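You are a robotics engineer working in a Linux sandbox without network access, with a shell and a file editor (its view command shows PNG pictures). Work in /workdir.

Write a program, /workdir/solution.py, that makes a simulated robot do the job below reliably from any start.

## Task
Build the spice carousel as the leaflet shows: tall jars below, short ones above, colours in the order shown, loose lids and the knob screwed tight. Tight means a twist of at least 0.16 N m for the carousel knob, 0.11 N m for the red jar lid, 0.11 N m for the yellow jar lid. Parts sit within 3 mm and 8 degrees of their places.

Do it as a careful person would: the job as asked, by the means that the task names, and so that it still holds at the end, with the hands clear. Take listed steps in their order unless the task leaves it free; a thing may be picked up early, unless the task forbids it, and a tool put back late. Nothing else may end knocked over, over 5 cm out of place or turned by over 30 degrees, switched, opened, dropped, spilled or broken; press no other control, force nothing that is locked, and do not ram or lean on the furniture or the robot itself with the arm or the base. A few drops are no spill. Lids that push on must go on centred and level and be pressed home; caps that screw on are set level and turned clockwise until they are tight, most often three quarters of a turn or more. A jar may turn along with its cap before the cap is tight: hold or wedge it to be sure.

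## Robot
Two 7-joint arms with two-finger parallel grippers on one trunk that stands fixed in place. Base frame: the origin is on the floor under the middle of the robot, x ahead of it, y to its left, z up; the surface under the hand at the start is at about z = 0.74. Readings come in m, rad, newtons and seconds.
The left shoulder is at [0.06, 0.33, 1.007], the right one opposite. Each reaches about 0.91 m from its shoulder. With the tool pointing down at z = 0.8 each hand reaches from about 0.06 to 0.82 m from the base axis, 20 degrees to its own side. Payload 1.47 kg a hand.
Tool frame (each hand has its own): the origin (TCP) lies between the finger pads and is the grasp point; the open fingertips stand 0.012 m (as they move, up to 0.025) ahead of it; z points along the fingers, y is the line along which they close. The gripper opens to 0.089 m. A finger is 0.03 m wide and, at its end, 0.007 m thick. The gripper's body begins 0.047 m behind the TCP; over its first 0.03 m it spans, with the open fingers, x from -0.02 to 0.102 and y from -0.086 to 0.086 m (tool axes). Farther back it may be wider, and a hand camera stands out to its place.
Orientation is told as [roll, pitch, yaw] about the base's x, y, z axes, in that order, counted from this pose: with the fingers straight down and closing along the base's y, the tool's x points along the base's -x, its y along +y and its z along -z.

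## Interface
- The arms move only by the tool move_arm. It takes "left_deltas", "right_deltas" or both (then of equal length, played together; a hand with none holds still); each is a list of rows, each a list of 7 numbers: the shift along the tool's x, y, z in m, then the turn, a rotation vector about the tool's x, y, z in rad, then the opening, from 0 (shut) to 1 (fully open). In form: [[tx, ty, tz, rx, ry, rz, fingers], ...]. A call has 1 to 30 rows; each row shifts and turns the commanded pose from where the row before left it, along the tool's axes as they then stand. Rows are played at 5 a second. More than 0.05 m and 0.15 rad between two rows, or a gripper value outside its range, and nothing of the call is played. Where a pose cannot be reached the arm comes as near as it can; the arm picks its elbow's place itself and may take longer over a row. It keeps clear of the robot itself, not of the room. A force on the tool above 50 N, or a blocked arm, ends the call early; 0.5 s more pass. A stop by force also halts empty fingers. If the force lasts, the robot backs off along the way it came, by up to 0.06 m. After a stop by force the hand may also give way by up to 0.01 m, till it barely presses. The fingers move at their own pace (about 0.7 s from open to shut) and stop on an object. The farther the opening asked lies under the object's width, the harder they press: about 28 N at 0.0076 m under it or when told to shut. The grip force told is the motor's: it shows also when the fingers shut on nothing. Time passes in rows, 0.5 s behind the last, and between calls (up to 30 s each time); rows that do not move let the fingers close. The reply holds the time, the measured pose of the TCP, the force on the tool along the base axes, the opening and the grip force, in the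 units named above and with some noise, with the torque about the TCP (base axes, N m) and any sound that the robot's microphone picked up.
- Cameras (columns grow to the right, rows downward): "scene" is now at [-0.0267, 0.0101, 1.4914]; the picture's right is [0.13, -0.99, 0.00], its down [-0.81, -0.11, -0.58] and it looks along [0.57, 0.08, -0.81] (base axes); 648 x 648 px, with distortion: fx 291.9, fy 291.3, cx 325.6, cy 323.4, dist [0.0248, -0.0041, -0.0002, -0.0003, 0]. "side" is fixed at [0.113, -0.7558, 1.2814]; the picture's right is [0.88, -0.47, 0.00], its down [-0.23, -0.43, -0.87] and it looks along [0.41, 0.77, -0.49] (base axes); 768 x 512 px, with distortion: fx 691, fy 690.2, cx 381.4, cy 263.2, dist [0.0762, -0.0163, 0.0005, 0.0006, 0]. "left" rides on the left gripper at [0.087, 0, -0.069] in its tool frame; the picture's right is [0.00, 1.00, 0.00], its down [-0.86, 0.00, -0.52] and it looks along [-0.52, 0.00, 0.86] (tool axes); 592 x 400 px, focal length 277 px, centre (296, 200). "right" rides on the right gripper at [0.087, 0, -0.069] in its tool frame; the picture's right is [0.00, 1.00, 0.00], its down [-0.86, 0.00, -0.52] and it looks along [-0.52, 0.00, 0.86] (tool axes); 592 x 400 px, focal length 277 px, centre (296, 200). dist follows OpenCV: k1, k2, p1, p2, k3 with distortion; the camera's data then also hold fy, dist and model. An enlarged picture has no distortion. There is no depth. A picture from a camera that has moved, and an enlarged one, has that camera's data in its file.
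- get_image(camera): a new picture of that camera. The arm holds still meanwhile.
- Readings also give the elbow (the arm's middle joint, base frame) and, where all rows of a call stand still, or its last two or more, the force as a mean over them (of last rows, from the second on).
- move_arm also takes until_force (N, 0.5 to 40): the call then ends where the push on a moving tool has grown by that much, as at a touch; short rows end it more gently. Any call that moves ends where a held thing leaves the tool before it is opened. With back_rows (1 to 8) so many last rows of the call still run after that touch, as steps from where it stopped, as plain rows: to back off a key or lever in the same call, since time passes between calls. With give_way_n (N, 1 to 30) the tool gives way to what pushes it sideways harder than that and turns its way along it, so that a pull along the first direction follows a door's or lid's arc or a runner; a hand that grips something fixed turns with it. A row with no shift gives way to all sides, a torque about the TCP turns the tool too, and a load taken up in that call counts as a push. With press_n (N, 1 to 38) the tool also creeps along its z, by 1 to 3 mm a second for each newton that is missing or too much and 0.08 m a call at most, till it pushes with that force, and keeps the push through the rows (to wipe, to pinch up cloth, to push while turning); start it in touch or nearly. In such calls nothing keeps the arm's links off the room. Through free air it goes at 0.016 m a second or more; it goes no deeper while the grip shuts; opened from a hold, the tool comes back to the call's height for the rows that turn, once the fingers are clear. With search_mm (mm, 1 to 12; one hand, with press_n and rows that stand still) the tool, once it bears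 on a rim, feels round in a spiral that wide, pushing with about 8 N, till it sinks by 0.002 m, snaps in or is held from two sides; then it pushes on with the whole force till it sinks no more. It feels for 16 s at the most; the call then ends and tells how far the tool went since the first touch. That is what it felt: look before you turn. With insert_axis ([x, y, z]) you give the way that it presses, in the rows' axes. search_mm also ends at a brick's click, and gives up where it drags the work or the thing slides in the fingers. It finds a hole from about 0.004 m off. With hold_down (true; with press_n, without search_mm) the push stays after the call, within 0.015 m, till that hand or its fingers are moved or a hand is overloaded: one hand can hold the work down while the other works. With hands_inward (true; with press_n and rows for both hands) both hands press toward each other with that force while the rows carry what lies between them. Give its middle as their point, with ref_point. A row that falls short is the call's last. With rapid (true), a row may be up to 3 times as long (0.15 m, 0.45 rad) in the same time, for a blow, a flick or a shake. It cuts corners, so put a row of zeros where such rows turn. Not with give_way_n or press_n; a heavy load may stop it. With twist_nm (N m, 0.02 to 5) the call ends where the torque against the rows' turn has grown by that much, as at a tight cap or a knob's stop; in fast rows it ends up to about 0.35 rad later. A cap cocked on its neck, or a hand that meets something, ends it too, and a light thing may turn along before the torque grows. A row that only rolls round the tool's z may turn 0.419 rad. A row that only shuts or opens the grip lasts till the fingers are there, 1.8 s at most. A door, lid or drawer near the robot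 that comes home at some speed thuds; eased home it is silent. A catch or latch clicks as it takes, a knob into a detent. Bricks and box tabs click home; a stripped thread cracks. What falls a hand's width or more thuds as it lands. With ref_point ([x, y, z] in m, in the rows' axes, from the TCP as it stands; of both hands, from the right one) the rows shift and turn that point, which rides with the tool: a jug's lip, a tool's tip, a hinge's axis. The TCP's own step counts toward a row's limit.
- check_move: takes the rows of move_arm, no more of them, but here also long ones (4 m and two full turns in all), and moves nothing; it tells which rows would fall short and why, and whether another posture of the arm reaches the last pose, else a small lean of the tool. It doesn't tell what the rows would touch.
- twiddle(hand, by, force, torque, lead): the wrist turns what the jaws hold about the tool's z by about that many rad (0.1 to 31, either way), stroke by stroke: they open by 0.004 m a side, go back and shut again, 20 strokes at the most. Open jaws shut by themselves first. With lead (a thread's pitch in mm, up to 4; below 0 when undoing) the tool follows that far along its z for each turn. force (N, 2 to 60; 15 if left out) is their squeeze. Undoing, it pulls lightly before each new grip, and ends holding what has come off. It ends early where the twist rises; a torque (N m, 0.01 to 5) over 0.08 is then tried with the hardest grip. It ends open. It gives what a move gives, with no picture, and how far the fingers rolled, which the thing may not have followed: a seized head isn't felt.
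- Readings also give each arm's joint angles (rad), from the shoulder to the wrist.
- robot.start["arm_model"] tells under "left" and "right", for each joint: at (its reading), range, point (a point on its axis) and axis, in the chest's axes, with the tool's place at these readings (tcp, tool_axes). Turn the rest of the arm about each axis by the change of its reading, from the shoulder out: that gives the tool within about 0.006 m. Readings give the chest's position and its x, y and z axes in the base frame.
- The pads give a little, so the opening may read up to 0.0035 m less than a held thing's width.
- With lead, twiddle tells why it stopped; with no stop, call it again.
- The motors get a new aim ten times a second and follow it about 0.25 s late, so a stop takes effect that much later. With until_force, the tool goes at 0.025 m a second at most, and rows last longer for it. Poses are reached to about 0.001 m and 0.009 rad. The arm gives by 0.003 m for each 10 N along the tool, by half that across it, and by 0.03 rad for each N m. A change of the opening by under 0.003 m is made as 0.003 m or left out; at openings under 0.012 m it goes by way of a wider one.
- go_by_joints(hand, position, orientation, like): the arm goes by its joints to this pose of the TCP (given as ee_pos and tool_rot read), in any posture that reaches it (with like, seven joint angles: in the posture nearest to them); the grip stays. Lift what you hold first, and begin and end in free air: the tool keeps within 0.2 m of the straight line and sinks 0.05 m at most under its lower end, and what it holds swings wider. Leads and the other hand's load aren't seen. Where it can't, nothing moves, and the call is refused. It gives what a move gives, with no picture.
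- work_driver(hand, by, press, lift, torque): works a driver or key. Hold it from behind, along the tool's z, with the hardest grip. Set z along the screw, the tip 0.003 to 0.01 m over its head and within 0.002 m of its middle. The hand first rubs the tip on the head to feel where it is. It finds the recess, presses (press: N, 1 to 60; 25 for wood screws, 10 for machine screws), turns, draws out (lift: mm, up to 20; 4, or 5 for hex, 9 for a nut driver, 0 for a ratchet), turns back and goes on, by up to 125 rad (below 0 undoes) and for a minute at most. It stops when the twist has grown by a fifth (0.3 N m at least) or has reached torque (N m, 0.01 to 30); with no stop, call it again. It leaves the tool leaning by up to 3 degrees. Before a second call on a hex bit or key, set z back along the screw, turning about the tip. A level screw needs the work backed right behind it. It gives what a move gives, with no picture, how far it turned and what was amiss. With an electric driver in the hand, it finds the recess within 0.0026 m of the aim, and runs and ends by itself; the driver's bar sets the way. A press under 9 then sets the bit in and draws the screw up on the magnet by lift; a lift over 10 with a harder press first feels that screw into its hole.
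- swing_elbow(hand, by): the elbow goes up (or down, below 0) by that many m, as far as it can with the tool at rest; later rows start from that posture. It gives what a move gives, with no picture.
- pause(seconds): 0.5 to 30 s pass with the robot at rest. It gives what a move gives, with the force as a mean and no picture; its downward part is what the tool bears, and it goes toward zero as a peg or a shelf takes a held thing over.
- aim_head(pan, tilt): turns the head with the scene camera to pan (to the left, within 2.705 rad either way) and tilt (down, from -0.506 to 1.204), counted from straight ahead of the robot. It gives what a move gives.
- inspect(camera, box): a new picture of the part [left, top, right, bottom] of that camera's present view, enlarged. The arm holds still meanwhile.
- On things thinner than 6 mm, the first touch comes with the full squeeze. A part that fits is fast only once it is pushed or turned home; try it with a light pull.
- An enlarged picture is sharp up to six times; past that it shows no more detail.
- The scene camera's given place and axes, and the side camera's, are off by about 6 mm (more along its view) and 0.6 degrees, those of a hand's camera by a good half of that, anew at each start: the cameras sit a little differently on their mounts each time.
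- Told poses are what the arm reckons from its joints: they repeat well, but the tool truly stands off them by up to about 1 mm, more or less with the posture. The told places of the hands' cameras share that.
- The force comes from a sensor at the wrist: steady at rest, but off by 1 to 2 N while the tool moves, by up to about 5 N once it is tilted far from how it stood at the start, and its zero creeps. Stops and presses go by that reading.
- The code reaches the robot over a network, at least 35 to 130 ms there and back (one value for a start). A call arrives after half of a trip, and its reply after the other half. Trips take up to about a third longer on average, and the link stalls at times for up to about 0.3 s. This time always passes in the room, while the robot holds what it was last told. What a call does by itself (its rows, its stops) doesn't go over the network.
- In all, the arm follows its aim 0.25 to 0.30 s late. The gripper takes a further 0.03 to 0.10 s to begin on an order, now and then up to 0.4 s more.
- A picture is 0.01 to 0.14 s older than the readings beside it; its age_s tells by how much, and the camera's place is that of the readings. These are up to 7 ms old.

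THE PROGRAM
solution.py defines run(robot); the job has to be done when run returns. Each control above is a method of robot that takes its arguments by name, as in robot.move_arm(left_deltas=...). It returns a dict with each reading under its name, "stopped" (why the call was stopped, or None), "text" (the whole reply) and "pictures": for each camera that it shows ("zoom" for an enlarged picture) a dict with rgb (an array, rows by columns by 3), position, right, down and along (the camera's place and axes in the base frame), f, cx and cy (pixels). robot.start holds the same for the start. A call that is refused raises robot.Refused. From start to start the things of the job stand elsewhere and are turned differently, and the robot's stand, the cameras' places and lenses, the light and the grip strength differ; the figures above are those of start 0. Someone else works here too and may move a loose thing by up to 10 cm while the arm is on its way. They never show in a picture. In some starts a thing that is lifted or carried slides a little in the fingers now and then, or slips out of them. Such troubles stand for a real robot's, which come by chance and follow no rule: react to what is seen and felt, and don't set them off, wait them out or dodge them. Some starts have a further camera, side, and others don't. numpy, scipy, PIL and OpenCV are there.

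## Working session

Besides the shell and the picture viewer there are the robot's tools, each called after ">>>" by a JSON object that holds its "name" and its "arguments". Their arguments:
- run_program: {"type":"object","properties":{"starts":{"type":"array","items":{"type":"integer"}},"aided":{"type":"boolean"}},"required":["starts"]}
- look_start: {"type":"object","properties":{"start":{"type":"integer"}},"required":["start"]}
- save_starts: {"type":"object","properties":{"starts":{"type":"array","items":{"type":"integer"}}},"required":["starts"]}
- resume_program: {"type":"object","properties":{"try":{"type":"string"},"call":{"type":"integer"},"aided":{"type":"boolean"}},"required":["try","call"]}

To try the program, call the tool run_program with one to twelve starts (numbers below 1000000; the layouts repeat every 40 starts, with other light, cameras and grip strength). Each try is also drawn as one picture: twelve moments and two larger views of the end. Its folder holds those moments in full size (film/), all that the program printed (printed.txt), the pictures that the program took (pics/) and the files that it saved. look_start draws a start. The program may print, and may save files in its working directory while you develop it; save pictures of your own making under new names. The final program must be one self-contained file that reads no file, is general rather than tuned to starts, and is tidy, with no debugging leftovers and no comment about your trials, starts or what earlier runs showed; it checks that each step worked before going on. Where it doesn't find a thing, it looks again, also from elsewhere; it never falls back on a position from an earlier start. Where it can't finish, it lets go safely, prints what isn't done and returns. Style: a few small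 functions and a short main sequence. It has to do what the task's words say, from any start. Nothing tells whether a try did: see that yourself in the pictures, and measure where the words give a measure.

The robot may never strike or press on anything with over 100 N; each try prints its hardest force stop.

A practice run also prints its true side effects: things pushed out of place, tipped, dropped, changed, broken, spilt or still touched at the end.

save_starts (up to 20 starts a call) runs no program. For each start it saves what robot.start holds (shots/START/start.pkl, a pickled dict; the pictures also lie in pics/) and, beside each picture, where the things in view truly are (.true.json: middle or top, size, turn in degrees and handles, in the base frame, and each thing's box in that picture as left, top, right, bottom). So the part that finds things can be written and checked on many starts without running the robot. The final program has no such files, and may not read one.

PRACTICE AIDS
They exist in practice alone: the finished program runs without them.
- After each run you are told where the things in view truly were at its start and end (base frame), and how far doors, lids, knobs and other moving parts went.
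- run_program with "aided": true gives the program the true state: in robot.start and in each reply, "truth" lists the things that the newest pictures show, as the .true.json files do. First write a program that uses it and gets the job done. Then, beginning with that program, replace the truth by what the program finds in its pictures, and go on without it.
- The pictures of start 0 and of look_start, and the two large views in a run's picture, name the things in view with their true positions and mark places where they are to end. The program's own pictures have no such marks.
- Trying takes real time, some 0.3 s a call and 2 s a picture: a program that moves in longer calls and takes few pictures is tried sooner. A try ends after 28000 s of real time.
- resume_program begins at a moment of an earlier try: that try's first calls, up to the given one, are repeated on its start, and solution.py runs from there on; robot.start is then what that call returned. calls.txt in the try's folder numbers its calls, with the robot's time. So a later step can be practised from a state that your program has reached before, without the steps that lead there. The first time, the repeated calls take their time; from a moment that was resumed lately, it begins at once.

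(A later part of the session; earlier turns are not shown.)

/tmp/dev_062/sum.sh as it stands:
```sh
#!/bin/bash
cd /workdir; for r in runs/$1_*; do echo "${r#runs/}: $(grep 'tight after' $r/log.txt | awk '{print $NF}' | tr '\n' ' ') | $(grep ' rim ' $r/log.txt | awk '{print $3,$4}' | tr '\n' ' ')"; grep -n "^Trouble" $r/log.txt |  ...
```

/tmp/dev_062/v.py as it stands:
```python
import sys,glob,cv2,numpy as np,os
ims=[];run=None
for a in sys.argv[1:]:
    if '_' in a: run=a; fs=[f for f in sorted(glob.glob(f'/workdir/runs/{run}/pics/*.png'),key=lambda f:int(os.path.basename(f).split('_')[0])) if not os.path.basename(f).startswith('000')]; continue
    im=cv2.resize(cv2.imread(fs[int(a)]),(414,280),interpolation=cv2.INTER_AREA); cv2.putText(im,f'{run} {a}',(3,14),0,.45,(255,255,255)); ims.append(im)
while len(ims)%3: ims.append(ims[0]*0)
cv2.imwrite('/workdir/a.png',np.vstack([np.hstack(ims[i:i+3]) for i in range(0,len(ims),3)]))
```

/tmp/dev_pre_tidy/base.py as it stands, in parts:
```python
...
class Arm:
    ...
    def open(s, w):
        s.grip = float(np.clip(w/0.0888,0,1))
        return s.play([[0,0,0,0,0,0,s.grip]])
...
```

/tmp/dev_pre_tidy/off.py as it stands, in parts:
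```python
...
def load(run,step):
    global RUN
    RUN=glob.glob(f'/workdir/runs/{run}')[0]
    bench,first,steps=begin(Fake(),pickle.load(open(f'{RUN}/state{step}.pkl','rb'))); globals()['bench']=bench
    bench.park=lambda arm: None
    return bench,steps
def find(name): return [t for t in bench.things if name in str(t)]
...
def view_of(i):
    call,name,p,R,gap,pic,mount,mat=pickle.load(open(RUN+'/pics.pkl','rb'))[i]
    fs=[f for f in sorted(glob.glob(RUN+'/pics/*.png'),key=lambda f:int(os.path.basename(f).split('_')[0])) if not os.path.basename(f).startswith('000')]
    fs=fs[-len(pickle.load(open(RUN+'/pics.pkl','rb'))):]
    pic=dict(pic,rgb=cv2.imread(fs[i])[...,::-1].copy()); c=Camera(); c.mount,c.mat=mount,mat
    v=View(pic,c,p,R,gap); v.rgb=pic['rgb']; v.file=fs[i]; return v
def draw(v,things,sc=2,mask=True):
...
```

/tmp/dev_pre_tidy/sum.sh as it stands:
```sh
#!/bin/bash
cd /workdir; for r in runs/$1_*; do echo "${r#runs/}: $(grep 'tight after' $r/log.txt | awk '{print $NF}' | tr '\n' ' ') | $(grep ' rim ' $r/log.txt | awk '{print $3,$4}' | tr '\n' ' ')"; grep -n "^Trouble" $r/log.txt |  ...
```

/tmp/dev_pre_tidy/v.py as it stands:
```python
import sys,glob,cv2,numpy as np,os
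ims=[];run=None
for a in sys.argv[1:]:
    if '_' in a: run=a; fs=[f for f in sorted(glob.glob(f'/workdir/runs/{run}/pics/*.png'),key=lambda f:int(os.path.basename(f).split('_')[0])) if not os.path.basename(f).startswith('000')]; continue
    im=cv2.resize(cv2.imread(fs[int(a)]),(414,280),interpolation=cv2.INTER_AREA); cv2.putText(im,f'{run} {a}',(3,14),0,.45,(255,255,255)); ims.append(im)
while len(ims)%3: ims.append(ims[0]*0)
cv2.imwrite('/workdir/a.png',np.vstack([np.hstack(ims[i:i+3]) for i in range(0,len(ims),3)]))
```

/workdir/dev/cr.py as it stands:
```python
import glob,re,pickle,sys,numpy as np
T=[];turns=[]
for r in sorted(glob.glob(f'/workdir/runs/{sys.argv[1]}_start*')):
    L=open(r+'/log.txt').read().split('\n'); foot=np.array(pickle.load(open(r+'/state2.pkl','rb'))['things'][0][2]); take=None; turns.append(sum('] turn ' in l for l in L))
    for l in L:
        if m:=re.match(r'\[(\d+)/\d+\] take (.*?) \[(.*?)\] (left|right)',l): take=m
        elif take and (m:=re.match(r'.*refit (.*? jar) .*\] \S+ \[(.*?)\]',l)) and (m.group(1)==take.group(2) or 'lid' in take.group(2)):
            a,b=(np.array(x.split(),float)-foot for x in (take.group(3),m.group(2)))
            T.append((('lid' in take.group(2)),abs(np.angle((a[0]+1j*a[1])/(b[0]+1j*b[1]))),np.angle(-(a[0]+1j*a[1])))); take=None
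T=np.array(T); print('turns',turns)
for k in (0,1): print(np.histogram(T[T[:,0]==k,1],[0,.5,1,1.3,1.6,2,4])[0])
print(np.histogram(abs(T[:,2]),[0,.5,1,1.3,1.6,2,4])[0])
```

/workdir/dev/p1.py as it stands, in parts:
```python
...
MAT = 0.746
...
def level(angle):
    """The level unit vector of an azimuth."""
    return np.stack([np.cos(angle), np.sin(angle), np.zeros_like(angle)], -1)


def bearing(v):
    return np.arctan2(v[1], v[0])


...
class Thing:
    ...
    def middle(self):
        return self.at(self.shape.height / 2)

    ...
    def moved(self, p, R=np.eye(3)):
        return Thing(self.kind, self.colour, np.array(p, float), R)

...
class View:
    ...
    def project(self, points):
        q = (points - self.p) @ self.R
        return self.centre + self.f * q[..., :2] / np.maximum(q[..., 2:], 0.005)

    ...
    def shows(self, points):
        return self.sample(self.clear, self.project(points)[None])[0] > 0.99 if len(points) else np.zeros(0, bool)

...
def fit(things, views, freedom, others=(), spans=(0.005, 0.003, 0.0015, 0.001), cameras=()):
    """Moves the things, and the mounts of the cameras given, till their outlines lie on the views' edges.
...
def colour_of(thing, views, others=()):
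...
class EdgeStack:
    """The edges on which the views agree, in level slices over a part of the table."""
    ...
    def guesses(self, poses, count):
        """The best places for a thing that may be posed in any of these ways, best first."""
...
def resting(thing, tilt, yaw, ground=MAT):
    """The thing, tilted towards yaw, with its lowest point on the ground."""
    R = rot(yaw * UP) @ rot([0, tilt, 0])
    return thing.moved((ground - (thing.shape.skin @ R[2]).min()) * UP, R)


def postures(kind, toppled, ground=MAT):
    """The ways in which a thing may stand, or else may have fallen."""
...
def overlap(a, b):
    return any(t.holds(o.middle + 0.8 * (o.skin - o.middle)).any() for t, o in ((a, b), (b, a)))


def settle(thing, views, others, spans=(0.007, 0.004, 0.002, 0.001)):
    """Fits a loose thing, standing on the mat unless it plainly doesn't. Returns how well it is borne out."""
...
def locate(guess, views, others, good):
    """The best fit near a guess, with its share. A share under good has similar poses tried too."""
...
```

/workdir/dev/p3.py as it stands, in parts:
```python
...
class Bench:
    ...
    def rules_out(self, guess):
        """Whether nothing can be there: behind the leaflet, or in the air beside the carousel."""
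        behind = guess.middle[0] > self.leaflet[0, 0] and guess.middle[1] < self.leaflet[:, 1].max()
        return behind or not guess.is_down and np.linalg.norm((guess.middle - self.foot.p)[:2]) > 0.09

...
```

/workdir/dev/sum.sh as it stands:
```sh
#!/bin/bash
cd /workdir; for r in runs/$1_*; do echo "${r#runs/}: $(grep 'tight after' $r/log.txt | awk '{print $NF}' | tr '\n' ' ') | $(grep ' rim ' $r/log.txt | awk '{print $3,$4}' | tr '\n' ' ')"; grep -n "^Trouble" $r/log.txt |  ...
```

View /workdir/runs/069_start183/film.png

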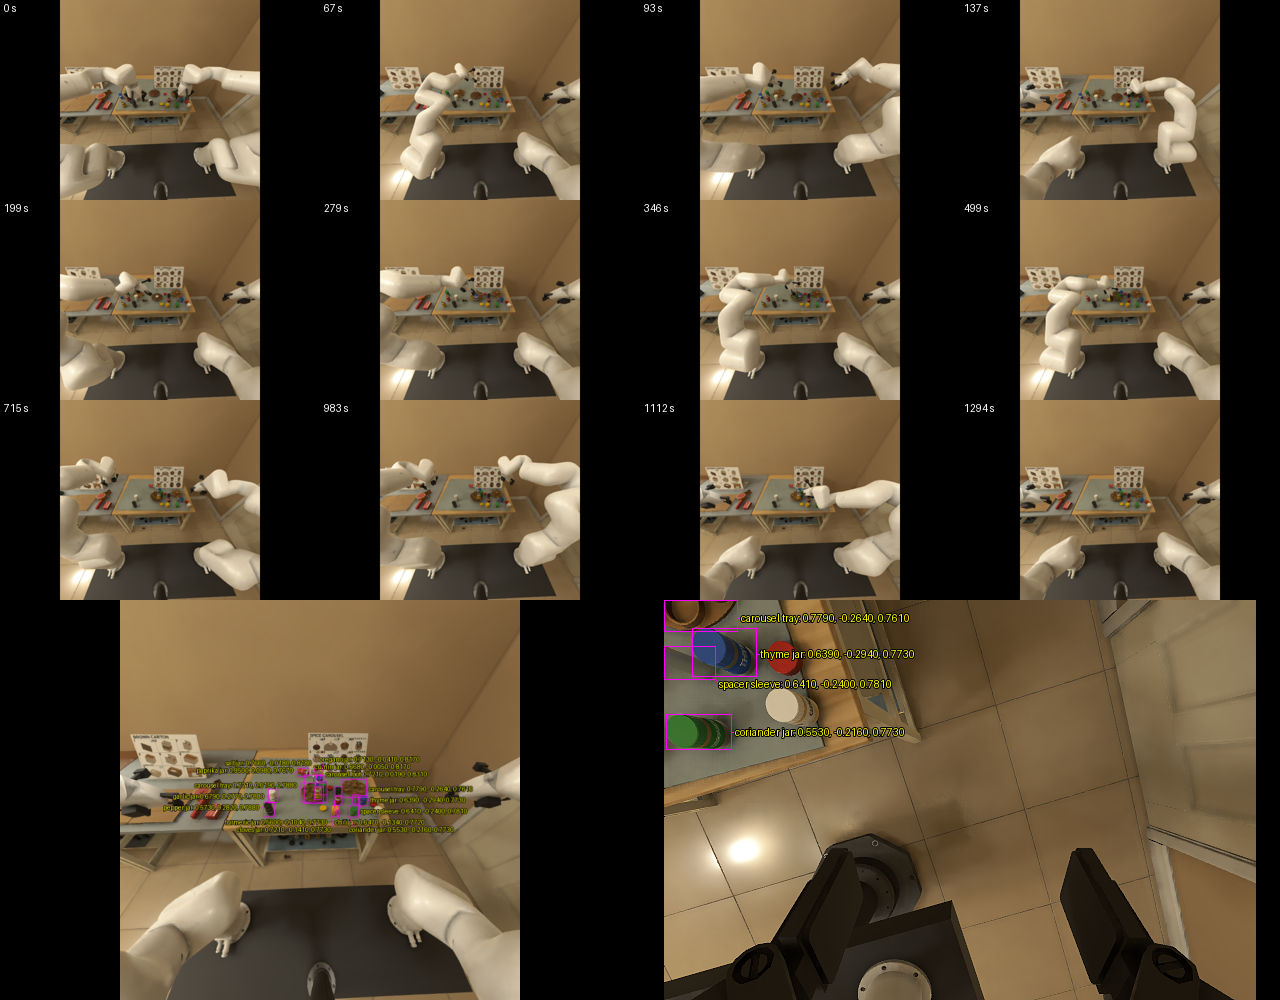

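```bash
cd /workdir; grep -n "DROP green" -A45 runs/069_start179/log.txt | cut -c1-170 | grep -v refit | head -50; echo ======; grep -n "DROP red" -A60 runs/069_start180/log.txt | cut -c1-170 | grep -v refit
```

```text
180:[806/123] DROP green short jar r 0.1 h 0.174
181-   ! 807 left ['heard: thud']
182-Trouble: dropped on purpose
183-[813/123] resurvey
185-[837/135]    confirm wood knob 0.34 [-3.1  1.1  1.9] 0.095 black
186-[837/135]    confirm green short jar 0.24 [-0.2 -2.7 -1.7] 0.083 white
187-[863/147]    confirm green short jar 0.23 [-1.2611 -0.7965  0.7052] 0.071 white
188-[891/159]    confirm green short jar 0.18 [ 0.0449 -0.1522 -1.0085] 0.041 white
189-Trouble: can't find the green short jar
190-[899/159] resurvey
192-[923/171]    confirm green short jar 0.23 [-0.9 -2.2 -2.8] 0.117 white
193-[949/183]    confirm green short jar 0.24 [-1.5926 -0.9249  0.0101] 0.062 white
194-[977/195]    confirm green short jar 0.2 [-1.286  -0.5476  0.1349] 0.054 white
195-Trouble: can't find the green short jar
196-FAILED 16 short jars troubles 6 resurveys 5
======
74:[306/55] DROP red open tall jar r 0.19 h 0.066
75-Trouble: dropped on purpose
76-[313/55] resurvey
79-[348/69]    confirm wood knob 0.52 [-0.3772 -1.2582  0.4046] 1.441 wood
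80-[348/69]    confirm red open tall jar 0.13 [ 0.3 -0.1 -1.7] 0.038 white
81-[348/69]    confirm white tall jar 0.27 [-6.9  4.6 -1.1] 1.572 white
82-[348/69] costs white 2.73 red inf
83-[348/69] set aside red open tall jar [0.5758 0.146  0.7662] -> [0.54  0.2   0.767] 1.6
84-[348/69] take red open tall jar [0.5758 0.146  0.7662] left hold 10 head -4.68 0.0 cost 0.15 0.0
85-[372/73]    in hand 0.88 [ 0.5 -0.1 -0.4] 0.042
86-[377/73]    lowered True [-0.2714 -0.0117 -0.4475] [ 1.   0.  -0.7]
87-[381/74]    confirm red open tall jar 0.92 [-0.9  2.7 -2.9] 1.523 red
88-[381/74] set aside red open tall jar [0.5389 0.2026 0.7637] -> [0.56  0.18  0.787] 0.0
89-[381/74] take red open tall jar [0.5389 0.2026 0.7637] left hold 4 head 0.01 0.52 cost 0.07 0.03
90-[396/77]    confirm red open tall jar 1.1 [ 1.3 -0.2  2.3] 1.566 red
91-Trouble: the red open tall jar has slipped out of the hand
92-[417/78] resurvey
95-[452/92]    confirm red open tall jar 0.19 [-0.0011 -1.295  -0.4207] 0.007 red
96-[452/92] costs white 2.73 red 0.55
97-[452/92] set aside red open tall jar [0.5728 0.1833 0.7663] -> [0.58  0.18  0.787] 0.0
98-[452/92] take red open tall jar [0.5728 0.1833 0.7663] left hold 6 head 0.51 0.0 cost 0.02 0.0
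99-[480/96]    in hand 0.94 [ 1.4  0.4 -8.6] 0.0412
100-[485/96]    lowered True [-0.1  0.5 -8.6] [ 0.8  0.5 -0.3]
101-[489/97]    confirm red open tall jar 0.94 [0.4 0.  8.6] 0.0 None
102-[489/97] take red open tall jar [0.5802 0.1805 0.787 ] left hold 0 head -0.52 -0.66 cost 0.0 0.02
103-Trouble: the left arm was stopped: stopped in row 4 (left hand): the held thing left the tool; the commanded pose is now the measured one
104-[509/98] resurvey
107-[544/112]    confirm wood knob 0.33 [8.1 1.5 8.7] 0.984 white
108-[544/112]    confirm red open tall jar 0.14 [-1.6  0.3  0.6] 0.08 white
109-[544/112]    confirm white tall jar 0.22 [-5.4  6.4 16.2] 0.981 white
110-[544/112] costs white 2.71 red 0.67
111-[544/112] set aside red open tall jar [0.5223 0.1745 0.7658] -> [0.52  0.16  0.787] 0.0
112-[544/112] take red open tall jar [0.5223 0.1745 0.7658] left hold 5 head 0.25 0.52 cost 0.02 0.03
113-Trouble: the hand met something on its way down to the red open tall jar
114-FAILED 7 tall jars troubles 5 resurveys 4
```

```bash
cd /workdir/dev; python3 cr.py 069 | tail -20; ./sum.sh 069 2>/dev/null | tail -15
```

```text
turns [19, 16, 18, 19, 18, 1, 10, 4, 18, 3, 3, 17]
[68 29  2  2  0  0]
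[22  2  0  0  0  0]
[28 46 36 13  2  0]
97:Trouble: can't find the yellow open tall jar
104:Trouble: can't find the yellow open tall jar
111:Trouble: can't find the yellow open tall jar
069_start183:  | 
3:Trouble: the wood foot isn't where it should be
59:Trouble: dropped on purpose
85:Trouble: dropped on purpose
98:Trouble: can't find the wood knob, the red open tall jar
108:Trouble: can't find the wood knob, the red open tall jar
118:Trouble: can't find the wood knob, the red open tall jar
069_start184: 6.3 6.29 6.38 37.66  | False -4.8 
9:Trouble: the left arm falls short
30:Trouble: dropped on purpose
78:Trouble: dropped on purpose
225:Trouble: dropped on purpose
```

```bash
cd /workdir/dev; grep -n "^def \|^class " p1.py; sed -n '/^class EdgeStack/,$p' p1.py; python3 v.py 069_start179 123 124 127 128 129 130
```

```text
21:def rot(vector):
25:def unit(v):
29:def wrap(angle, period=2 * np.pi):
33:def level(angle):
38:def bearing(v):
44:class Shape:
75:def jar_shape(height, label, lidded):
99:class Thing:
168:def tip_reach(gap):
173:def hand_boxes(gap):
185:def box_corners(boxes):
197:class Camera:
205:class View:
266:def fit(things, views, freedom, others=(), spans=(0.005, 0.003, 0.0015, 0.001), cameras=()):
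305:def tint_of(thing, views, others=()):
318:def colour_of(thing, views, others=()):
329:class EdgeStack:
375:def resting(thing, tilt, yaw, ground=MAT):
381:def postures(kind, toppled, ground=MAT):
391:def overlap(a, b):
395:def settle(thing, views, others, spans=(0.007, 0.004, 0.002, 0.001)):
408:def variants(guess):
422:def locate(guess, views, others, good):
431:def search(wanted, views, known, typical, ruled_out=lambda guess: False, ground=MAT):
458:def calibrate(views, cameras):
472:def leaflet_points(views, foot):
class EdgeStack:
    """The edges on which the views agree, in level slices over a part of the table."""

    STEP = 0.004

    def __init__(self, views):
        self.views, self.corner, self.slices = views, np.array(TABLE[::2]), {}
        self.size = tuple(int(n) for n in (np.array(TABLE[1::2]) - self.corner) / CELL)

    def slice(self, k):
        """Strength and doubled direction of the edges at height k * STEP, as complex numbers."""
        if k not in self.slices:
            total, seen = np.zeros((*self.size, 2), np.float32), np.zeros(self.size, np.float32)
            for view in self.views:
                image, clear = (view.flat(i, self.corner, self.size, k * self.STEP) for i in (view.image, view.clear))
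                gx, gy = (cv2.Sobel(cv2.log(image + 15), -1, *d, scale=0.125) for d in ((0, 1), (1, 0)))
                xx, yy, xy = (cv2.transform(v, np.ones((1, 3))) for v in (gx * gx, gy * gy, gx * gy))
                clear = cv2.erode(clear, None)
                total += np.dstack([xx - yy, 2 * xy]) * (clear / (xx + yy + 0.05 ** 2))[..., None]
                seen += clear
            total = cv2.GaussianBlur(total / (seen[..., None] + 0.5), (0, 0), 0.6)
            self.slices[k] = np.pad(total, ((48, 48), (48, 48), (0, 0)))
        return self.slices[k]

    def match(self, thing):
        """How well the thing, as it is turned and as high as it is, fits with its middle over each cell."""
        points, tangents = thing.outline(thing.middle + 0.4 * UP)
        cells = np.rint((points - thing.middle)[:, :2] / CELL).astype(int) + 48
        sides = 2 * (abs(tangents @ thing.R[:, 2]) > 0.7) + ((points - thing.middle) @ thing.R[:, 1] > 0)
        total = np.zeros((4, *self.size, 2), np.float32)
        for (i, j), z, (x, y, _), side in zip(cells, points[:, 2], tangents, sides):
            part = self.slice(round(z / self.STEP))[i:i + self.size[0], j:j + self.size[1]]
            total[side] += cv2.multiply(part, (y * y - x * x, -2 * x * y, 0, 0))
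        scores = [np.maximum(total[k, ..., 0] + total[k, ..., 1], 0) / np.sum(sides == k) for k in set(sides)]
        return np.mean(np.sqrt(scores), 0) ** 2

    def guesses(self, poses, count):
        """The best places for a thing that may be posed in any of these ways, best first."""
        scores = np.array([self.match(t) for t in poses])
        best = scores.max(0)
        cells = np.argwhere(best >= cv2.dilate(best, np.ones((7, 7))))
        for i, j in cells[np.argsort(-best[tuple(cells.T)])[:count]]:
            t = poses[scores[:, i, j].argmax()]
            yield t.moved(t.p + np.r_[self.corner + CELL * np.array([i, j]) - t.middle[:2], 0], t.R)


def resting(thing, tilt, yaw, ground=MAT):
    """The thing, tilted towards yaw, with its lowest point on the ground."""
    R = rot(yaw * UP) @ rot([0, tilt, 0])
    return thing.moved((ground - (thing.shape.skin @ R[2]).min()) * UP, R)


def postures(kind, toppled, ground=MAT):
    """The ways in which a thing may stand, or else may have fallen."""
    thing = Thing(kind)
    if not toppled:
        return [resting(thing, 0, yaw, ground) for yaw in np.arange(8 if kind == "tray" else 1) * np.pi / 24]
    tilts = (1.47,) if kind == "knob" else (1.57, 1.0, 0.3) + (1.9,) * int(ground > MAT)
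    fallen = [resting(thing, tilt, yaw, ground - 0.002) for yaw in np.arange(24) * np.pi / 12 for tilt in tilts]
    return fallen + [resting(thing, np.pi, 0, ground)] * thing.is_jar


def overlap(a, b):
    return any(t.holds(o.middle + 0.8 * (o.skin - o.middle)).any() for t, o in ((a, b), (b, a)))


def settle(thing, views, others, spans=(0.007, 0.004, 0.002, 0.001)):
    """Fits a loose thing, standing on the mat unless it plainly doesn't. Returns how well it is borne out."""
    free = thing.moved(thing.p, thing.R)
    share = fit([free], views, FREE, others, spans)[0]
    if free.tilt < 0.3:
        thing.p, thing.R = np.r_[free.at(free.shape.height)[:2], MAT], rot(bearing(free.R[:, 0]) * UP)
        standing = fit([thing], views, STANDING, others, spans[-3:])[0]
        if standing > share + (-0.06 if free.is_down else 0.08) or free.tilt < 0.05 and abs(free.p[2] - MAT) < 0.004:
            return standing
    thing.p, thing.R = free.p, free.R
    return share


def variants(guess):
    """Other poses whose outline could be mistaken for this one's."""
    if guess.tilt < 0.5:
        top = guess.at(guess.shape.height)
        leaning = [resting(guess, 0.22, k * np.pi / 3, MAT - 0.006) for k in range(6)]
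        for other in [*leaning, resting(guess, np.pi, 0)] * guess.is_jar:
            yield other.moved(other.p + (top - other.at(other.shape.height)) * [1, 1, 0], other.R)
        return
    yaw = bearing(guess.R[:, 2])
    for turn, tilt, shift in product((0, np.pi), {guess.tilt, 1.0}, (-0.008, 0.008)):
        other = resting(guess, tilt, yaw + turn, MAT - 0.004)
        yield other.moved(other.p + (guess.middle - other.middle) * [1, 1, 0] + shift * level(yaw), other.R)


def locate(guess, views, others, good):
    """The best fit near a guess, with its share. A share under good has similar poses tried too."""
    first = guess.moved(guess.p, guess.R)
    fits = [(settle(first, views, others), first)]
    if guess.is_down and (fits[0][0] < good or first.tilt > 0.05):
        fits += [(settle(v, views, others), v) for v in variants(guess if guess.tilt > 0.5 else first)]
    return max(fits, key=lambda f: f[0] + 0.04 * (f[1].tilt < 0.01))


def search(wanted, views, known, typical, ruled_out=lambda guess: False, ground=MAT):
    """Gives the wanted things their places on the ground, standing or toppled. Returns those that weren't found."""
    stack, wanted, known = EdgeStack(views), list(wanted), list(known)
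    under = ("foot", "tray") if ground > MAT else ()

    def taken(guess):
        return ruled_out(guess) or any(overlap(guess, t) for t in known if t.kind not in under)

    for kinds, ways in ((set(SHAPES) - {"knob"}, [False]), (SHAPES, [False, True])):
        found = []
        for kind, toppled in product({t.kind for t in wanted} & set(kinds), ways):
            colours = [t.colour for t in wanted if t.kind == kind]
            guesses = (g for g in stack.guesses(postures(kind, toppled, ground), 300)
                       if not taken(g) and colour_of(g, views, known) in colours)
            for guess in islice(guesses, len(colours) + 1 + 4 * toppled):
                found.append(locate(guess, views, known, 0.9 * typical))
        for share, guess in sorted(found, key=lambda f: -f[0]):
            colour = colour_of(guess, views, known)
            match = [t for t in wanted if (t.kind, t.colour) == (guess.kind, colour)]
            if match and share > typical * (0.72 if len(ways) == 1 else 0.62) and not taken(guess):
                match[0].p, match[0].R = guess.p, guess.R
                match[0].share = share  #D
                wanted.remove(match[0])
                known.append(match[0])
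    return wanted


def calibrate(views, cameras):
    """Learns the cameras' mounts and the mat's colour from the plainest things in view."""
    for spans in ((0.012, 0.008, 0.005, 0.003), (0.006, 0.004, 0.002, 0.001)):
        stack = EdgeStack(views)
        things = [t for kind, count in (("foot", 1), ("tray", 2), ("tall", 3), ("short", 4), ("ring", 1))
                  for t in stack.guesses(postures(kind, False), count)]
        shares = fit(things, views, STANDING, things, spans, cameras)
    grid = np.mgrid[-0.2:0.1:0.01, -0.3:0.35:0.01, 0:1].reshape(3, -1).T + things[0].p
    for camera in cameras:
        camera.mat = np.median(np.vstack([v.sample(v.image, v.project(grid)[None])[0][v.shows(grid)]
                                          for v in views if v.camera is camera]), 0)
    return np.median(shares)


def leaflet_points(views, foot):
    """The face of the leaflet, whose lower edge is the strongest straight one behind the foot and to its right."""
    stack = EdgeStack(views)
    i, j = ((foot.p[:2] + [0.1, -0.36] - stack.corner) / CELL).astype(int) + 48
    edge = stack.slice(round(MAT / stack.STEP))[i:i + 24, j:j + 130, 0].mean(1)
    y, z = np.mgrid[-0.48:0.04:0.015, 0:0.28:0.015].reshape(2, -1)
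    return foot.p + np.c_[0.095 + CELL * np.argmax(edge > 0.6 * edge.max()) + 0.2 * z, y, z]
```

View /workdir/a.png

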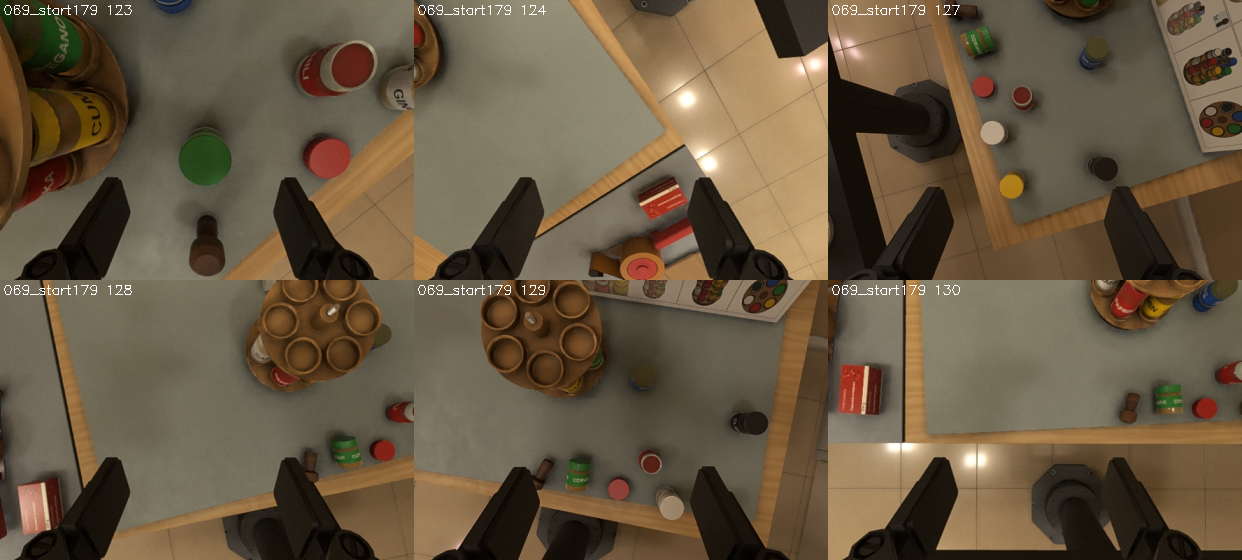

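```bash
cd /workdir/dev; cat off.py; cat d3.py; cat mk.sh; cat tail.py | head -80
```

```text
import sys,glob,pickle,os
src=''.join(open('/workdir/dev/'+f).read()+'\n\n' for f in ('p1.py','p2.py','p3.py','p4.py','tail.py'))
exec(compile(src,'sol','exec'))
class Fake:
    start={}
    class Refused(Exception): pass
    def check_move(self,**k): return {'text':'every row is in reach'}
def load(run,step):
    global RUN
    RUN=glob.glob(f'/workdir/runs/{run}')[0]
    bench,first,steps=begin(Fake(),pickle.load(open(f'{RUN}/state{step}.pkl','rb'))); globals()['bench']=bench
    bench.park=lambda arm: None
    return bench,steps
def find(name): return [t for t in bench.things if name in str(t)]
def why(arm,pose,gap,without=()):
    q=[(str(t),round(float(room(pose,gap,t.skin).min()),2)) for t in bench.things if t not in without]+[('leaf',room(pose,gap,bench.leaflet).min()),('clutter',room(pose,gap,bench.clutter).min())]
    h=(pose[0][2]+box_corners(hand_boxes(gap))@pose[1][2]).min(1).reshape(2,-1).min(0)-MAT
    print(arm.name,'head',round(heading_of(pose[1]),2),'slack',round(arm.slack(pose),3),'roll',round(arm.roll(pose),2),'low',round(h[:2].min()*1000,1),round(h[2:].min()*1000,1),[x for x in q if x[1]<2])
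def view_of(i):
    call,name,p,R,gap,pic,mount,mat=pickle.load(open(RUN+'/pics.pkl','rb'))[i]
    fs=[f for f in sorted(glob.glob(RUN+'/pics/*.png'),key=lambda f:int(os.path.basename(f).split('_')[0])) if not os.path.basename(f).startswith('000')]
    fs=fs[-len(pickle.load(open(RUN+'/pics.pkl','rb'))):]
    pic=dict(pic,rgb=cv2.imread(fs[i])[...,::-1].copy()); c=Camera(); c.mount,c.mat=mount,mat
    v=View(pic,c,p,R,gap); v.rgb=pic['rgb']; v.file=fs[i]; return v
def draw(v,things,sc=2,mask=True):
    im=v.rgb[...,::-1].copy()
    if mask: im[cv2.morphologyEx(v.clear,cv2.MORPH_GRADIENT,np.ones((2,2)))>0]=(255,0,255)
    im=cv2.resize(im,None,fx=sc,fy=sc,interpolation=cv2.INTER_CUBIC)
    for t in things:
        P,_=t.outline(v.p,things); P=P[v.shows(P)]
        for u in (v.project(P)+0.5)*sc: cv2.circle(im,(int(u[0]),int(u[1])),0,(0,255,0),2)
    return im
import time
exec(open('off.py').read())
def log(*a): pass
CASES={'173':('068_start173',16,'black short',114,125,None),'174':('068_start174',0,'ring',19,30,None),'176':('068_start176',17,'black short',102,115,None),
'179':('068_start179',6,'yellow open',91,104,-1.292),'182':('068_start182',8,'green tall',53,66,None),'181':('068_start181',14,'sleeve',121,134,None),'147':('064_start147',21,'black short',162,175,-0.724)}
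for c in sys.argv[1:]:
    run,step,name,a,b,yaw=CASES[c]
    while not os.path.exists(f'/workdir/runs/{run}/state{step}.pkl'): step-=1
    bench,steps=load(run,99); thing,=find(name)
    views=[view_of(i) for i in range(a,b+1)]
    if thing in bench.built: bench.built.remove(thing); bench.top.riders.remove(thing); bench.loose.append(thing)
    missing=[thing]
    for ground in bench.grounds:
        t=time.time(); known=[t for t in bench.things if t not in missing]
        missing=search(missing,views,known,bench.typical,bench.rules_out,ground)
        print(c,round(ground,3),'missing' if missing else ('found',thing.middle,round(thing.tilt,2),round(thing.share/bench.typical,2)),round(time.time()-t,1))
        if not missing:
            s=[(round(min([x.cost for x in stances(arm,h,thing,h.width+0.013,bench.obstacles(fixed=[thing]))],default=99),2),i,arm.name) for i,h in enumerate(HOLDS[thing.kind]) for arm in bench.arms]
            print('   ',sorted(s)[:3]); break
#!/bin/bash
# mk.sh dev [tail] | final
cd /workdir/dev
if [ "$1" = final ]; then
  for f in p1.py p2.py p3.py p4.py; do grep -v '#D$' $f; [ $f != p4.py ] && printf '\n\n'; done > ../solution.py
else
  for f in p1.py p2.py p3.py p4.py tail.py $2; do cat $f; printf '\n\n'; done > ../solution.py
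fi
python3 -m py_compile ../solution.py && wc -l ../solution.py; rm -rf ../__pycache__
import pickle, time, base64, zlib
np.set_printoptions(suppress=True, linewidth=200, precision=4)
RESUME = None
STOP_AT = 99
DEV = dict(calls=0, pics=[], t0=time.time(), all=None)
def log(*a):
    print(f"[{DEV['calls']}/{len(DEV['pics']) - 1}]", *[np.round(x, 1) if isinstance(x, np.ndarray) and x.size == 3 and abs(x).max() > 1.6 else x for x in a], flush=True)
def note(arm, reply, swing=None):
    if swing is not None and (abs(arm['joint angles'] - arm.posture(swing)).max() > 0.9 or np.linalg.norm(arm.pose[0] - swing[0]) > 0.004): log('   swung', arm.name, arm['joint angles'].round(1), np.round(arm.posture(swing), 1), ((arm.pose[0] - swing[0]) * 1000).round())
    extra = [l[:200] for l in reply['text'].split('\n') if not l.startswith(('clock', 'left_', 'right_', 'chest', 'head pan', 'left joints', 'right joints', 'stopped'))]
    extra = [l for l in extra if l.strip() and 'until_force' not in l and 'twist' not in l and 'stops so far' not in l]
    open('joints.txt', 'a').write(f"{DEV['calls']} " + ' '.join(f'{x:.3f}' for n in ('left', 'right') for k in ('joint angles', 'ee_pos', 'tool_rot', 'elbow') for x in reply[f'{n}_{k}']) + f" {arm.name == 'right':d} {int(any('other arm' in l for l in extra))}\n")
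    extra = [l[l.find('(row'):] if 'out of reach' in l else l for l in extra]
    if extra: print('   !', DEV['calls'], arm.name, extra)
def keep(arm, view, picture):
    DEV['pics'].append((DEV['calls'], arm.name, view.tool_p, view.tool_R, view.gap, {k: picture[k] for k in ('f', 'cx', 'cy')}, arm.camera.mount.copy(), arm.camera.mat.copy()))
    pickle.dump(DEV['pics'], open('pics.pkl', 'wb'))
class Counted:
    def __init__(self, robot): self.r = robot; self.start = robot.start; self.Refused = robot.Refused
    def __getattr__(self, name):
        def call(**kw):
            DEV['calls'] += 1
            return getattr(self.r, name)(**kw)
        return call
def dump(bench):
    A = DEV['all']
    return dict(calls=DEV['calls'], things=[(t.kind, t.colour, t.p.tolist(), t.R.tolist(), [A.index(r) for r in t.riders]) for t in A],
                loose=[A.index(t) for t in bench.loose], built=[A.index(t) for t in bench.built], typical=float(bench.typical),
                leaflet=bench.leaflet.tolist(), edge=float(bench.clutter[0, 1]), area=bench.area.tolist(), readings={k: v for k, v in bench.arms[0].readings.items() if k.startswith(('left_', 'right_'))},
                arms=[(a.camera.mount.tolist(), a.camera.mat.tolist(), a.opening) for a in bench.arms])
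def restore(bench, S):
    A = DEV['all']
    for t, (kind, colour, p, R, riders) in zip(A, S['things']):
        t.kind, t.p, t.R, t.riders = kind, np.array(p), np.array(R), [A[i] for i in riders]
    bench.loose, bench.built, bench.typical = [A[i] for i in S['loose']], [A[i] for i in S['built']], S['typical']
    bench.placed = {t for t in bench.built if t.is_jar}
    bench.leaflet, bench.area = np.array(S['leaflet']), np.float32(S['area'])
    bench.clutter = np.mgrid[0.3:0.9:0.012, 0:0.25:0.012, 0:1].reshape(3, -1).T + [0, S['edge'], MAT + 0.04]
    bench.arms[0].readings.update(S['readings']); DEV['calls'] = S['calls']
    for a, (m, c, o) in zip(bench.arms, S['arms']): a.camera.mount, a.camera.mat, a.opening = np.array(m), np.array(c), o
def begin(robot, S):
    bench = Bench(Counted(robot), Thing("foot", "wood"), kit()); DEV['all'] = bench.things
    if S: restore(bench, S['first'])
    else: survey(bench)
    first, steps = dump(bench), leaflet_steps(bench)
    if S: restore(bench, S)
    return bench, first, steps
def run(robot):
    import io, contextlib, traceback, sys
    class Tee:
        def __init__(s, o): s.o, s.t = o, []
        def write(s, x): s.t.append(x); open('log.txt', 'a').write(x)
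        def flush(s): pass
    sys.stdout = tee = Tee(sys.stdout)
    i, end = -1, 'DONE'
    try:
        bench, first, steps = begin(robot, RESUME)
        for i, (name, *step) in enumerate(steps):
            if RESUME and i < RESUME['step'] or i >= STOP_AT: continue
            print(f"== {i} {name} call {DEV['calls']} clock {bench.arms[0].readings.get('clock')} real {time.time() - DEV['t0']:.0f}")
            pickle.dump(dict(dump(bench), step=i, first=first), open(f'state{i}.pkl', 'wb'))
            if not attempt(bench, *step):
                end = f'FAILED {i} {name}'; break
        withdraw(bench)
        pickle.dump(dict(dump(bench), step=99, first=first), open('state99.pkl', 'wb'))
    except Exception:
        traceback.print_exc(file=sys.stdout); end = f'CRASH {i}'
    text = ''.join(tee.t); sys.stdout = tee.o
    end += f" troubles {text.count('Trouble:')} resurveys {text.count('resurvey')}"; print(end); open('log.txt', 'a').write(end + '\n')
```

```bash
cd /workdir/dev; cat > d4.py <<'E'
import time
exec(open('off.py').read())
def log(*a): pass
bench,steps=load('069_start179',99)
for t in bench.loose: print(t,t.middle,round(t.tilt,2))
views=[view_of(i) for i in range(124,136)]
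thing,=find('green short'); knob,=find('knob')
known=[t for t in bench.things if t is not thing]
stack=EdgeStack(views)
for n,g in enumerate(stack.guesses(postures('short',True),300)):
    if np.linalg.norm(g.middle[:2]-[0.521,-0.063])<0.04:
        s,f=locate(g,views,known,0.9*bench.typical)
        print(n,g.middle,round(g.tilt,2),round(bearing(g.R[:,2]),2),'taken',[str(t) for t in known if overlap(g,t)],bench.rules_out(g),colour_of(g,views,known),'->',round(s/bench.typical,2),f.middle,round(f.tilt,2),colour_of(f,views,known),[str(t) for t in known if overlap(f,t)])
cv2.imwrite('/workdir/a.png',draw(views[5],bench.loose))
E
python3 d4.py
```

```text
wood knob [0.5047 0.0117 0.7617] 1.42
red lid [ 0.5049 -0.1465  0.753 ] 0.0
red open short jar [ 0.5751 -0.1944  0.772 ] 0.0
yellow short jar [ 0.5126 -0.3485  0.773 ] 0.0
green short jar [ 0.6476 -0.0132  0.9467] 0.0
blue short jar [ 0.731  -0.1484  0.7741] 3.13
black short jar [ 0.6857 -0.3643  0.773 ] 0.0
white short jar [ 0.5055 -0.2454  0.773 ] 0.0
58 [ 0.5125 -0.055   0.7763] 1.0 -1.57 taken [] False yellow -> 0.44 [ 0.5139 -0.0641  0.7747] 1.01 yellow []
74 [ 0.52   -0.07    0.7655] 1.57 3.14 taken [] False green -> 0.51 [ 0.52   -0.0675  0.7611] 1.57 green []
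75 [ 0.515  -0.0275  0.773 ] 3.14 0.0 taken [] False black -> 0.32 [ 0.523  -0.0273  0.7691] 3.11 black []
88 [ 0.5275 -0.0525  0.7763] 1.0 -1.31 taken [] False green -> 0.4 [ 0.529  -0.0602  0.7742] 0.94 green []
143 [ 0.495  -0.0575  0.7655] 1.57 1.57 taken [] False white -> 0.39 [ 0.4942 -0.067   0.7752] 1.04 white []
```

View /workdir/a.png

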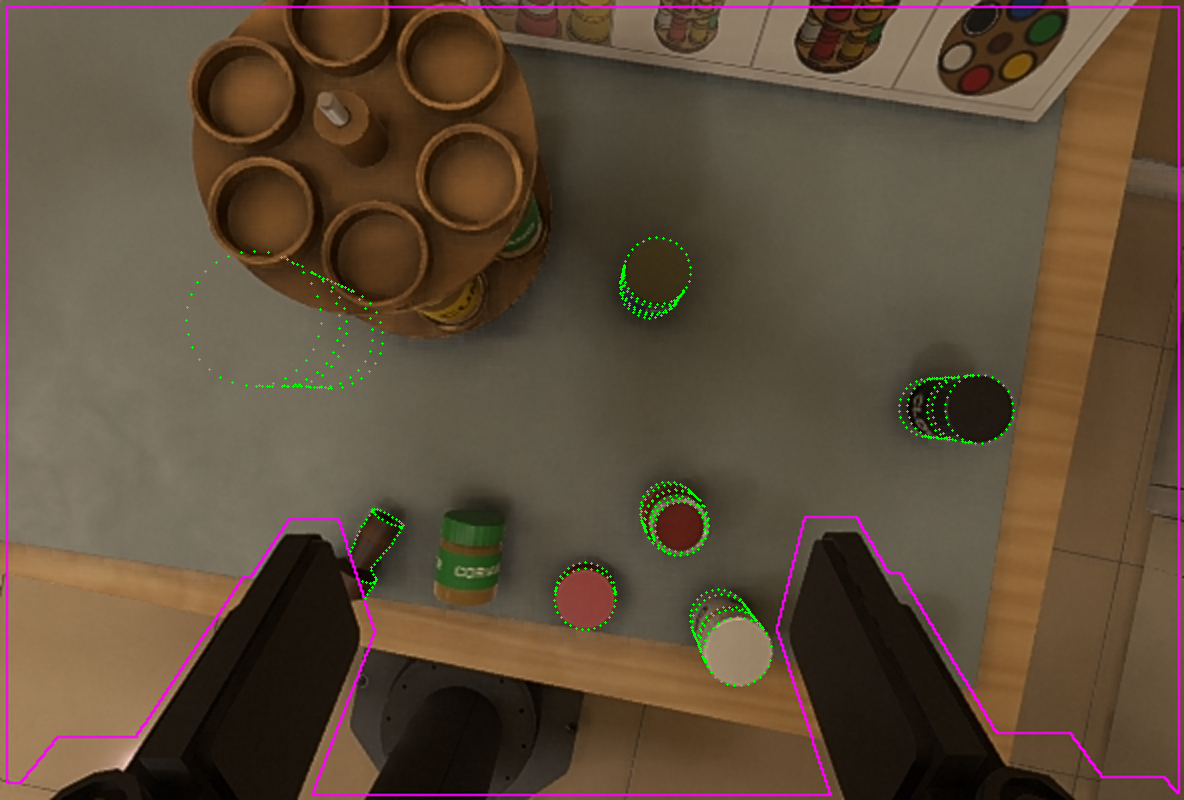

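```bash
cd /workdir/dev; cat > d4.py <<'E'
import time
exec(open('off.py').read())
def log(*a): pass
bench,steps=load('069_start179',99)
thing,=find('green short'); knob,=find('knob')
known=[t for t in bench.things if t is not thing]
ims=[]
for i in list(range(124,136))+list(range(136,196,5)):
    v=view_of(i)
    g=resting(thing,1.57,0.0); g=g.moved(g.p+np.r_[[0.521,-0.063]-g.middle[:2],0],g.R)
    if v.shows(g.skin).mean()<0.8: continue
    best=None
    for dy in (-0.016,-0.008,0,0.008,0.016):
        f=g.moved(g.p+[0,dy,0],g.R); s=fit([f],[v],np.array([0.01,0.01,0.0003,0.1,0.1,0.1]),known)[0]
        if best is None or s>best[0]: best=(s,f)
    s,f=best
    print(i,round(s/bench.typical,2),f.middle,f.R[:,2])
    im=draw(v,[f],2,False); u=(v.project(f.middle[None])[0]*2).astype(int); im=np.pad(im,((100,100),(100,100),(0,0))); ims.append(im[u[1]:u[1]+200,u[0]:u[0]+200])
while len(ims)%6: ims.append(ims[0]*0)
cv2.imwrite('/workdir/a.png',np.vstack([np.hstack(ims[i:i+6]) for i in range(0,len(ims),6)]))
E
python3 d4.py
```

```text
125 0.91 [ 0.5211 -0.0632  0.7679] [0.9982 0.0576 0.0165]
127 1.06 [ 0.5224 -0.0631  0.7692] [0.9976 0.0283 0.0628]
128 0.94 [ 0.5217 -0.0624  0.7677] [0.9971 0.0757 0.0078]
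129 0.97 [ 0.5216 -0.0623  0.768 ] [0.9988 0.0448 0.0185]
130 0.98 [ 0.521  -0.0626  0.768 ] [0.9975 0.0683 0.0177]
131 0.98 [ 0.5211 -0.0633  0.7682] [0.9982 0.0546 0.0267]
133 0.94 [ 0.5218 -0.0631  0.7679] [0.9986 0.0512 0.0163]
141 1.0 [ 0.5211 -0.0622  0.7677] [0.9983 0.0566 0.011 ]
151 1.0 [ 0.5219 -0.0634  0.7684] [0.9982 0.0505 0.0338]
161 0.92 [ 0.5211 -0.0626  0.7676] [0.9982 0.059  0.0057]
166 1.0 [ 0.5209 -0.0626  0.7675] [0.998  0.0632 0.0011]
176 1.01 [ 0.5221 -0.0622  0.7677] [0.9979 0.0634 0.0105]
181 1.02 [ 0.5214 -0.0626  0.768 ] [0.9984 0.0529 0.0176]
191 0.99 [ 0.5209 -0.0631  0.7676] [0.9984 0.0568 0.0059]
```

View /workdir/a.png

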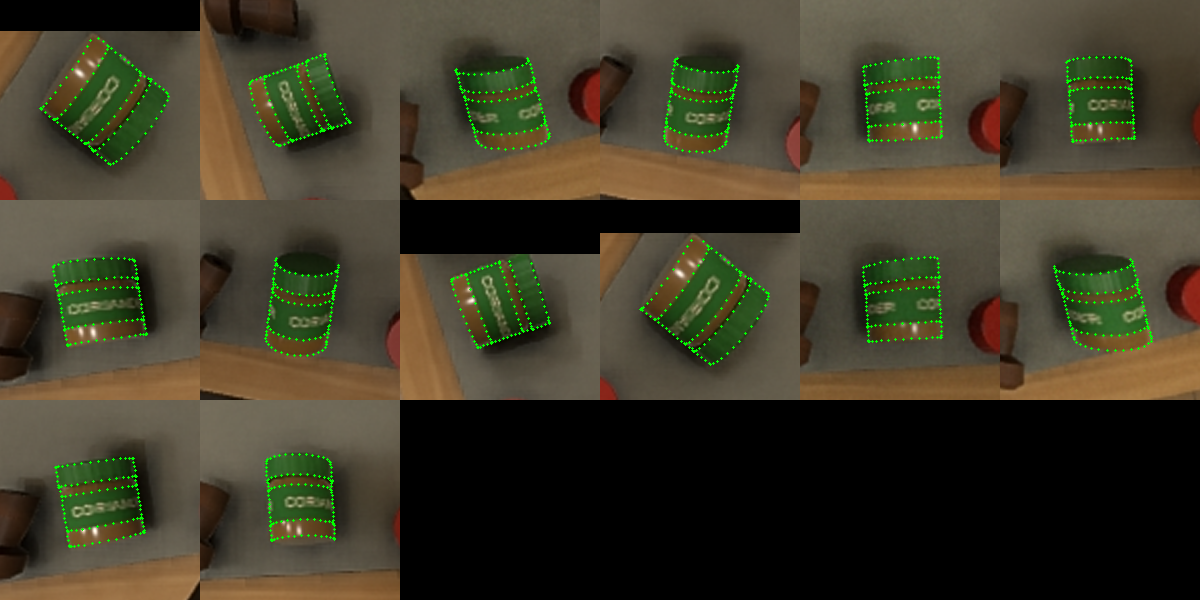

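```bash
cd /workdir/dev; cat ed.py; python3 - <<'E'
exec(open('ed.py').read())
E
cat > d4.py <<'E'
import time
exec(open('off.py').read())
def log(*a): pass
bench,steps=load('069_start179',99)
thing,=find('green short')
known=[t for t in bench.things if t is not thing]
for hi in (136,148):
  views=[view_of(i) for i in range(124,hi)]
  stack=EdgeStack(views)
  gs=[g for g in stack.guesses(postures('short',True),300) if np.linalg.norm(g.middle[:2]-[0.521,-0.063])<0.02]
  for g in gs:
    print(g.middle,round(g.tilt,2),round(bearing(g.R[:,2]),2),colour_of(g,views,known))
    yaw=bearing(g.R[:,2])
    for low in (0.004,0.0):
      out=[]
      for turn,side in product((0,np.pi),np.arange(4)*np.pi/2):
        o=resting(g,1.57,yaw+turn,MAT-low); o=o.moved(o.p+(g.middle-o.middle)*[1,1,0]+0.008*level(yaw+side),o.R)
        out.append(round(settle(o,views,known)/bench.typical,2))
      print('   ',low,out)
E
python3 d4.py
```

```text
def sub(f,*pairs):
    s=open(f).read()
    for a,b in pairs:
        assert s.count(a)==1,(f,s.count(a),a)
        s=s.replace(a,b)
    open(f,'w').write(s)
def between(f,a,b,new):
    s=open(f).read(); i=s.index(a); j=s.index(b,i) if b else len(s)
    open(f,'w').write(s[:i]+new+s[j:])
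[ 0.5125 -0.055   0.7763] 1.0 -1.57 yellow
    0.004 [np.float64(0.31), np.float64(0.35), np.float64(0.34), np.float64(0.29), np.float64(0.26), np.float64(0.4), np.float64(0.29), np.float64(0.35)]
    0.0 [np.float64(0.36), np.float64(0.32), np.float64(0.4), np.float64(0.3), np.float64(0.37), np.float64(0.35), np.float64(0.33), np.float64(0.32)]
[ 0.52   -0.07    0.7655] 1.57 3.14 green
    0.004 [np.float64(0.38), np.float64(0.31), np.float64(0.42), np.float64(0.7), np.float64(0.38), np.float64(0.41), np.float64(0.43), np.float64(1.02)]
    0.0 [np.float64(0.32), np.float64(0.36), np.float64(0.34), np.float64(0.69), np.float64(0.31), np.float64(0.41), np.float64(0.31), np.float64(1.01)]
[ 0.5275 -0.0525  0.7763] 1.0 -1.31 green
    0.004 [np.float64(0.4), np.float64(0.29), np.float64(0.34), np.float64(0.29), np.float64(0.39), np.float64(0.3), np.float64(0.35), np.float64(0.34)]
    0.0 [np.float64(0.36), np.float64(0.28), np.float64(0.32), np.float64(0.28), np.float64(0.33), np.float64(0.28), np.float64(0.31), np.float64(0.3)]
[ 0.5275 -0.065   0.7763] 1.0 1.57 green
    0.004 [np.float64(0.36), np.float64(0.34), np.float64(0.35), np.float64(0.36), np.float64(0.36), np.float64(0.31), np.float64(0.33), np.float64(0.32)]
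    0.0 [np.float64(0.37), np.float64(0.28), np.float64(0.36), np.float64(0.32), np.float64(0.38), np.float64(0.31), np.float64(0.35), np.float64(0.34)]
[ 0.5125 -0.055   0.7763] 1.0 -1.57 yellow
    0.004 [np.float64(0.38), np.float64(0.31), np.float64(0.35), np.float64(0.27), np.float64(0.36), np.float64(0.36), np.float64(0.35), np.float64(0.3)]
    0.0 [np.float64(0.39), np.float64(0.29), np.float64(0.38), np.float64(0.28), np.float64(0.37), np.float64(0.33), np.float64(0.36), np.float64(0.29)]
[ 0.5275 -0.0525  0.7763] 1.0 -1.31 green
    0.004 [np.float64(0.39), np.float64(0.27), np.float64(0.33), np.float64(0.29), np.float64(0.39), np.float64(0.29), np.float64(0.34), np.float64(0.32)]
    0.0 [np.float64(0.36), np.float64(0.29), np.float64(0.33), np.float64(0.28), np.float64(0.37), np.float64(0.29), np.float64(0.31), np.float64(0.27)]
```

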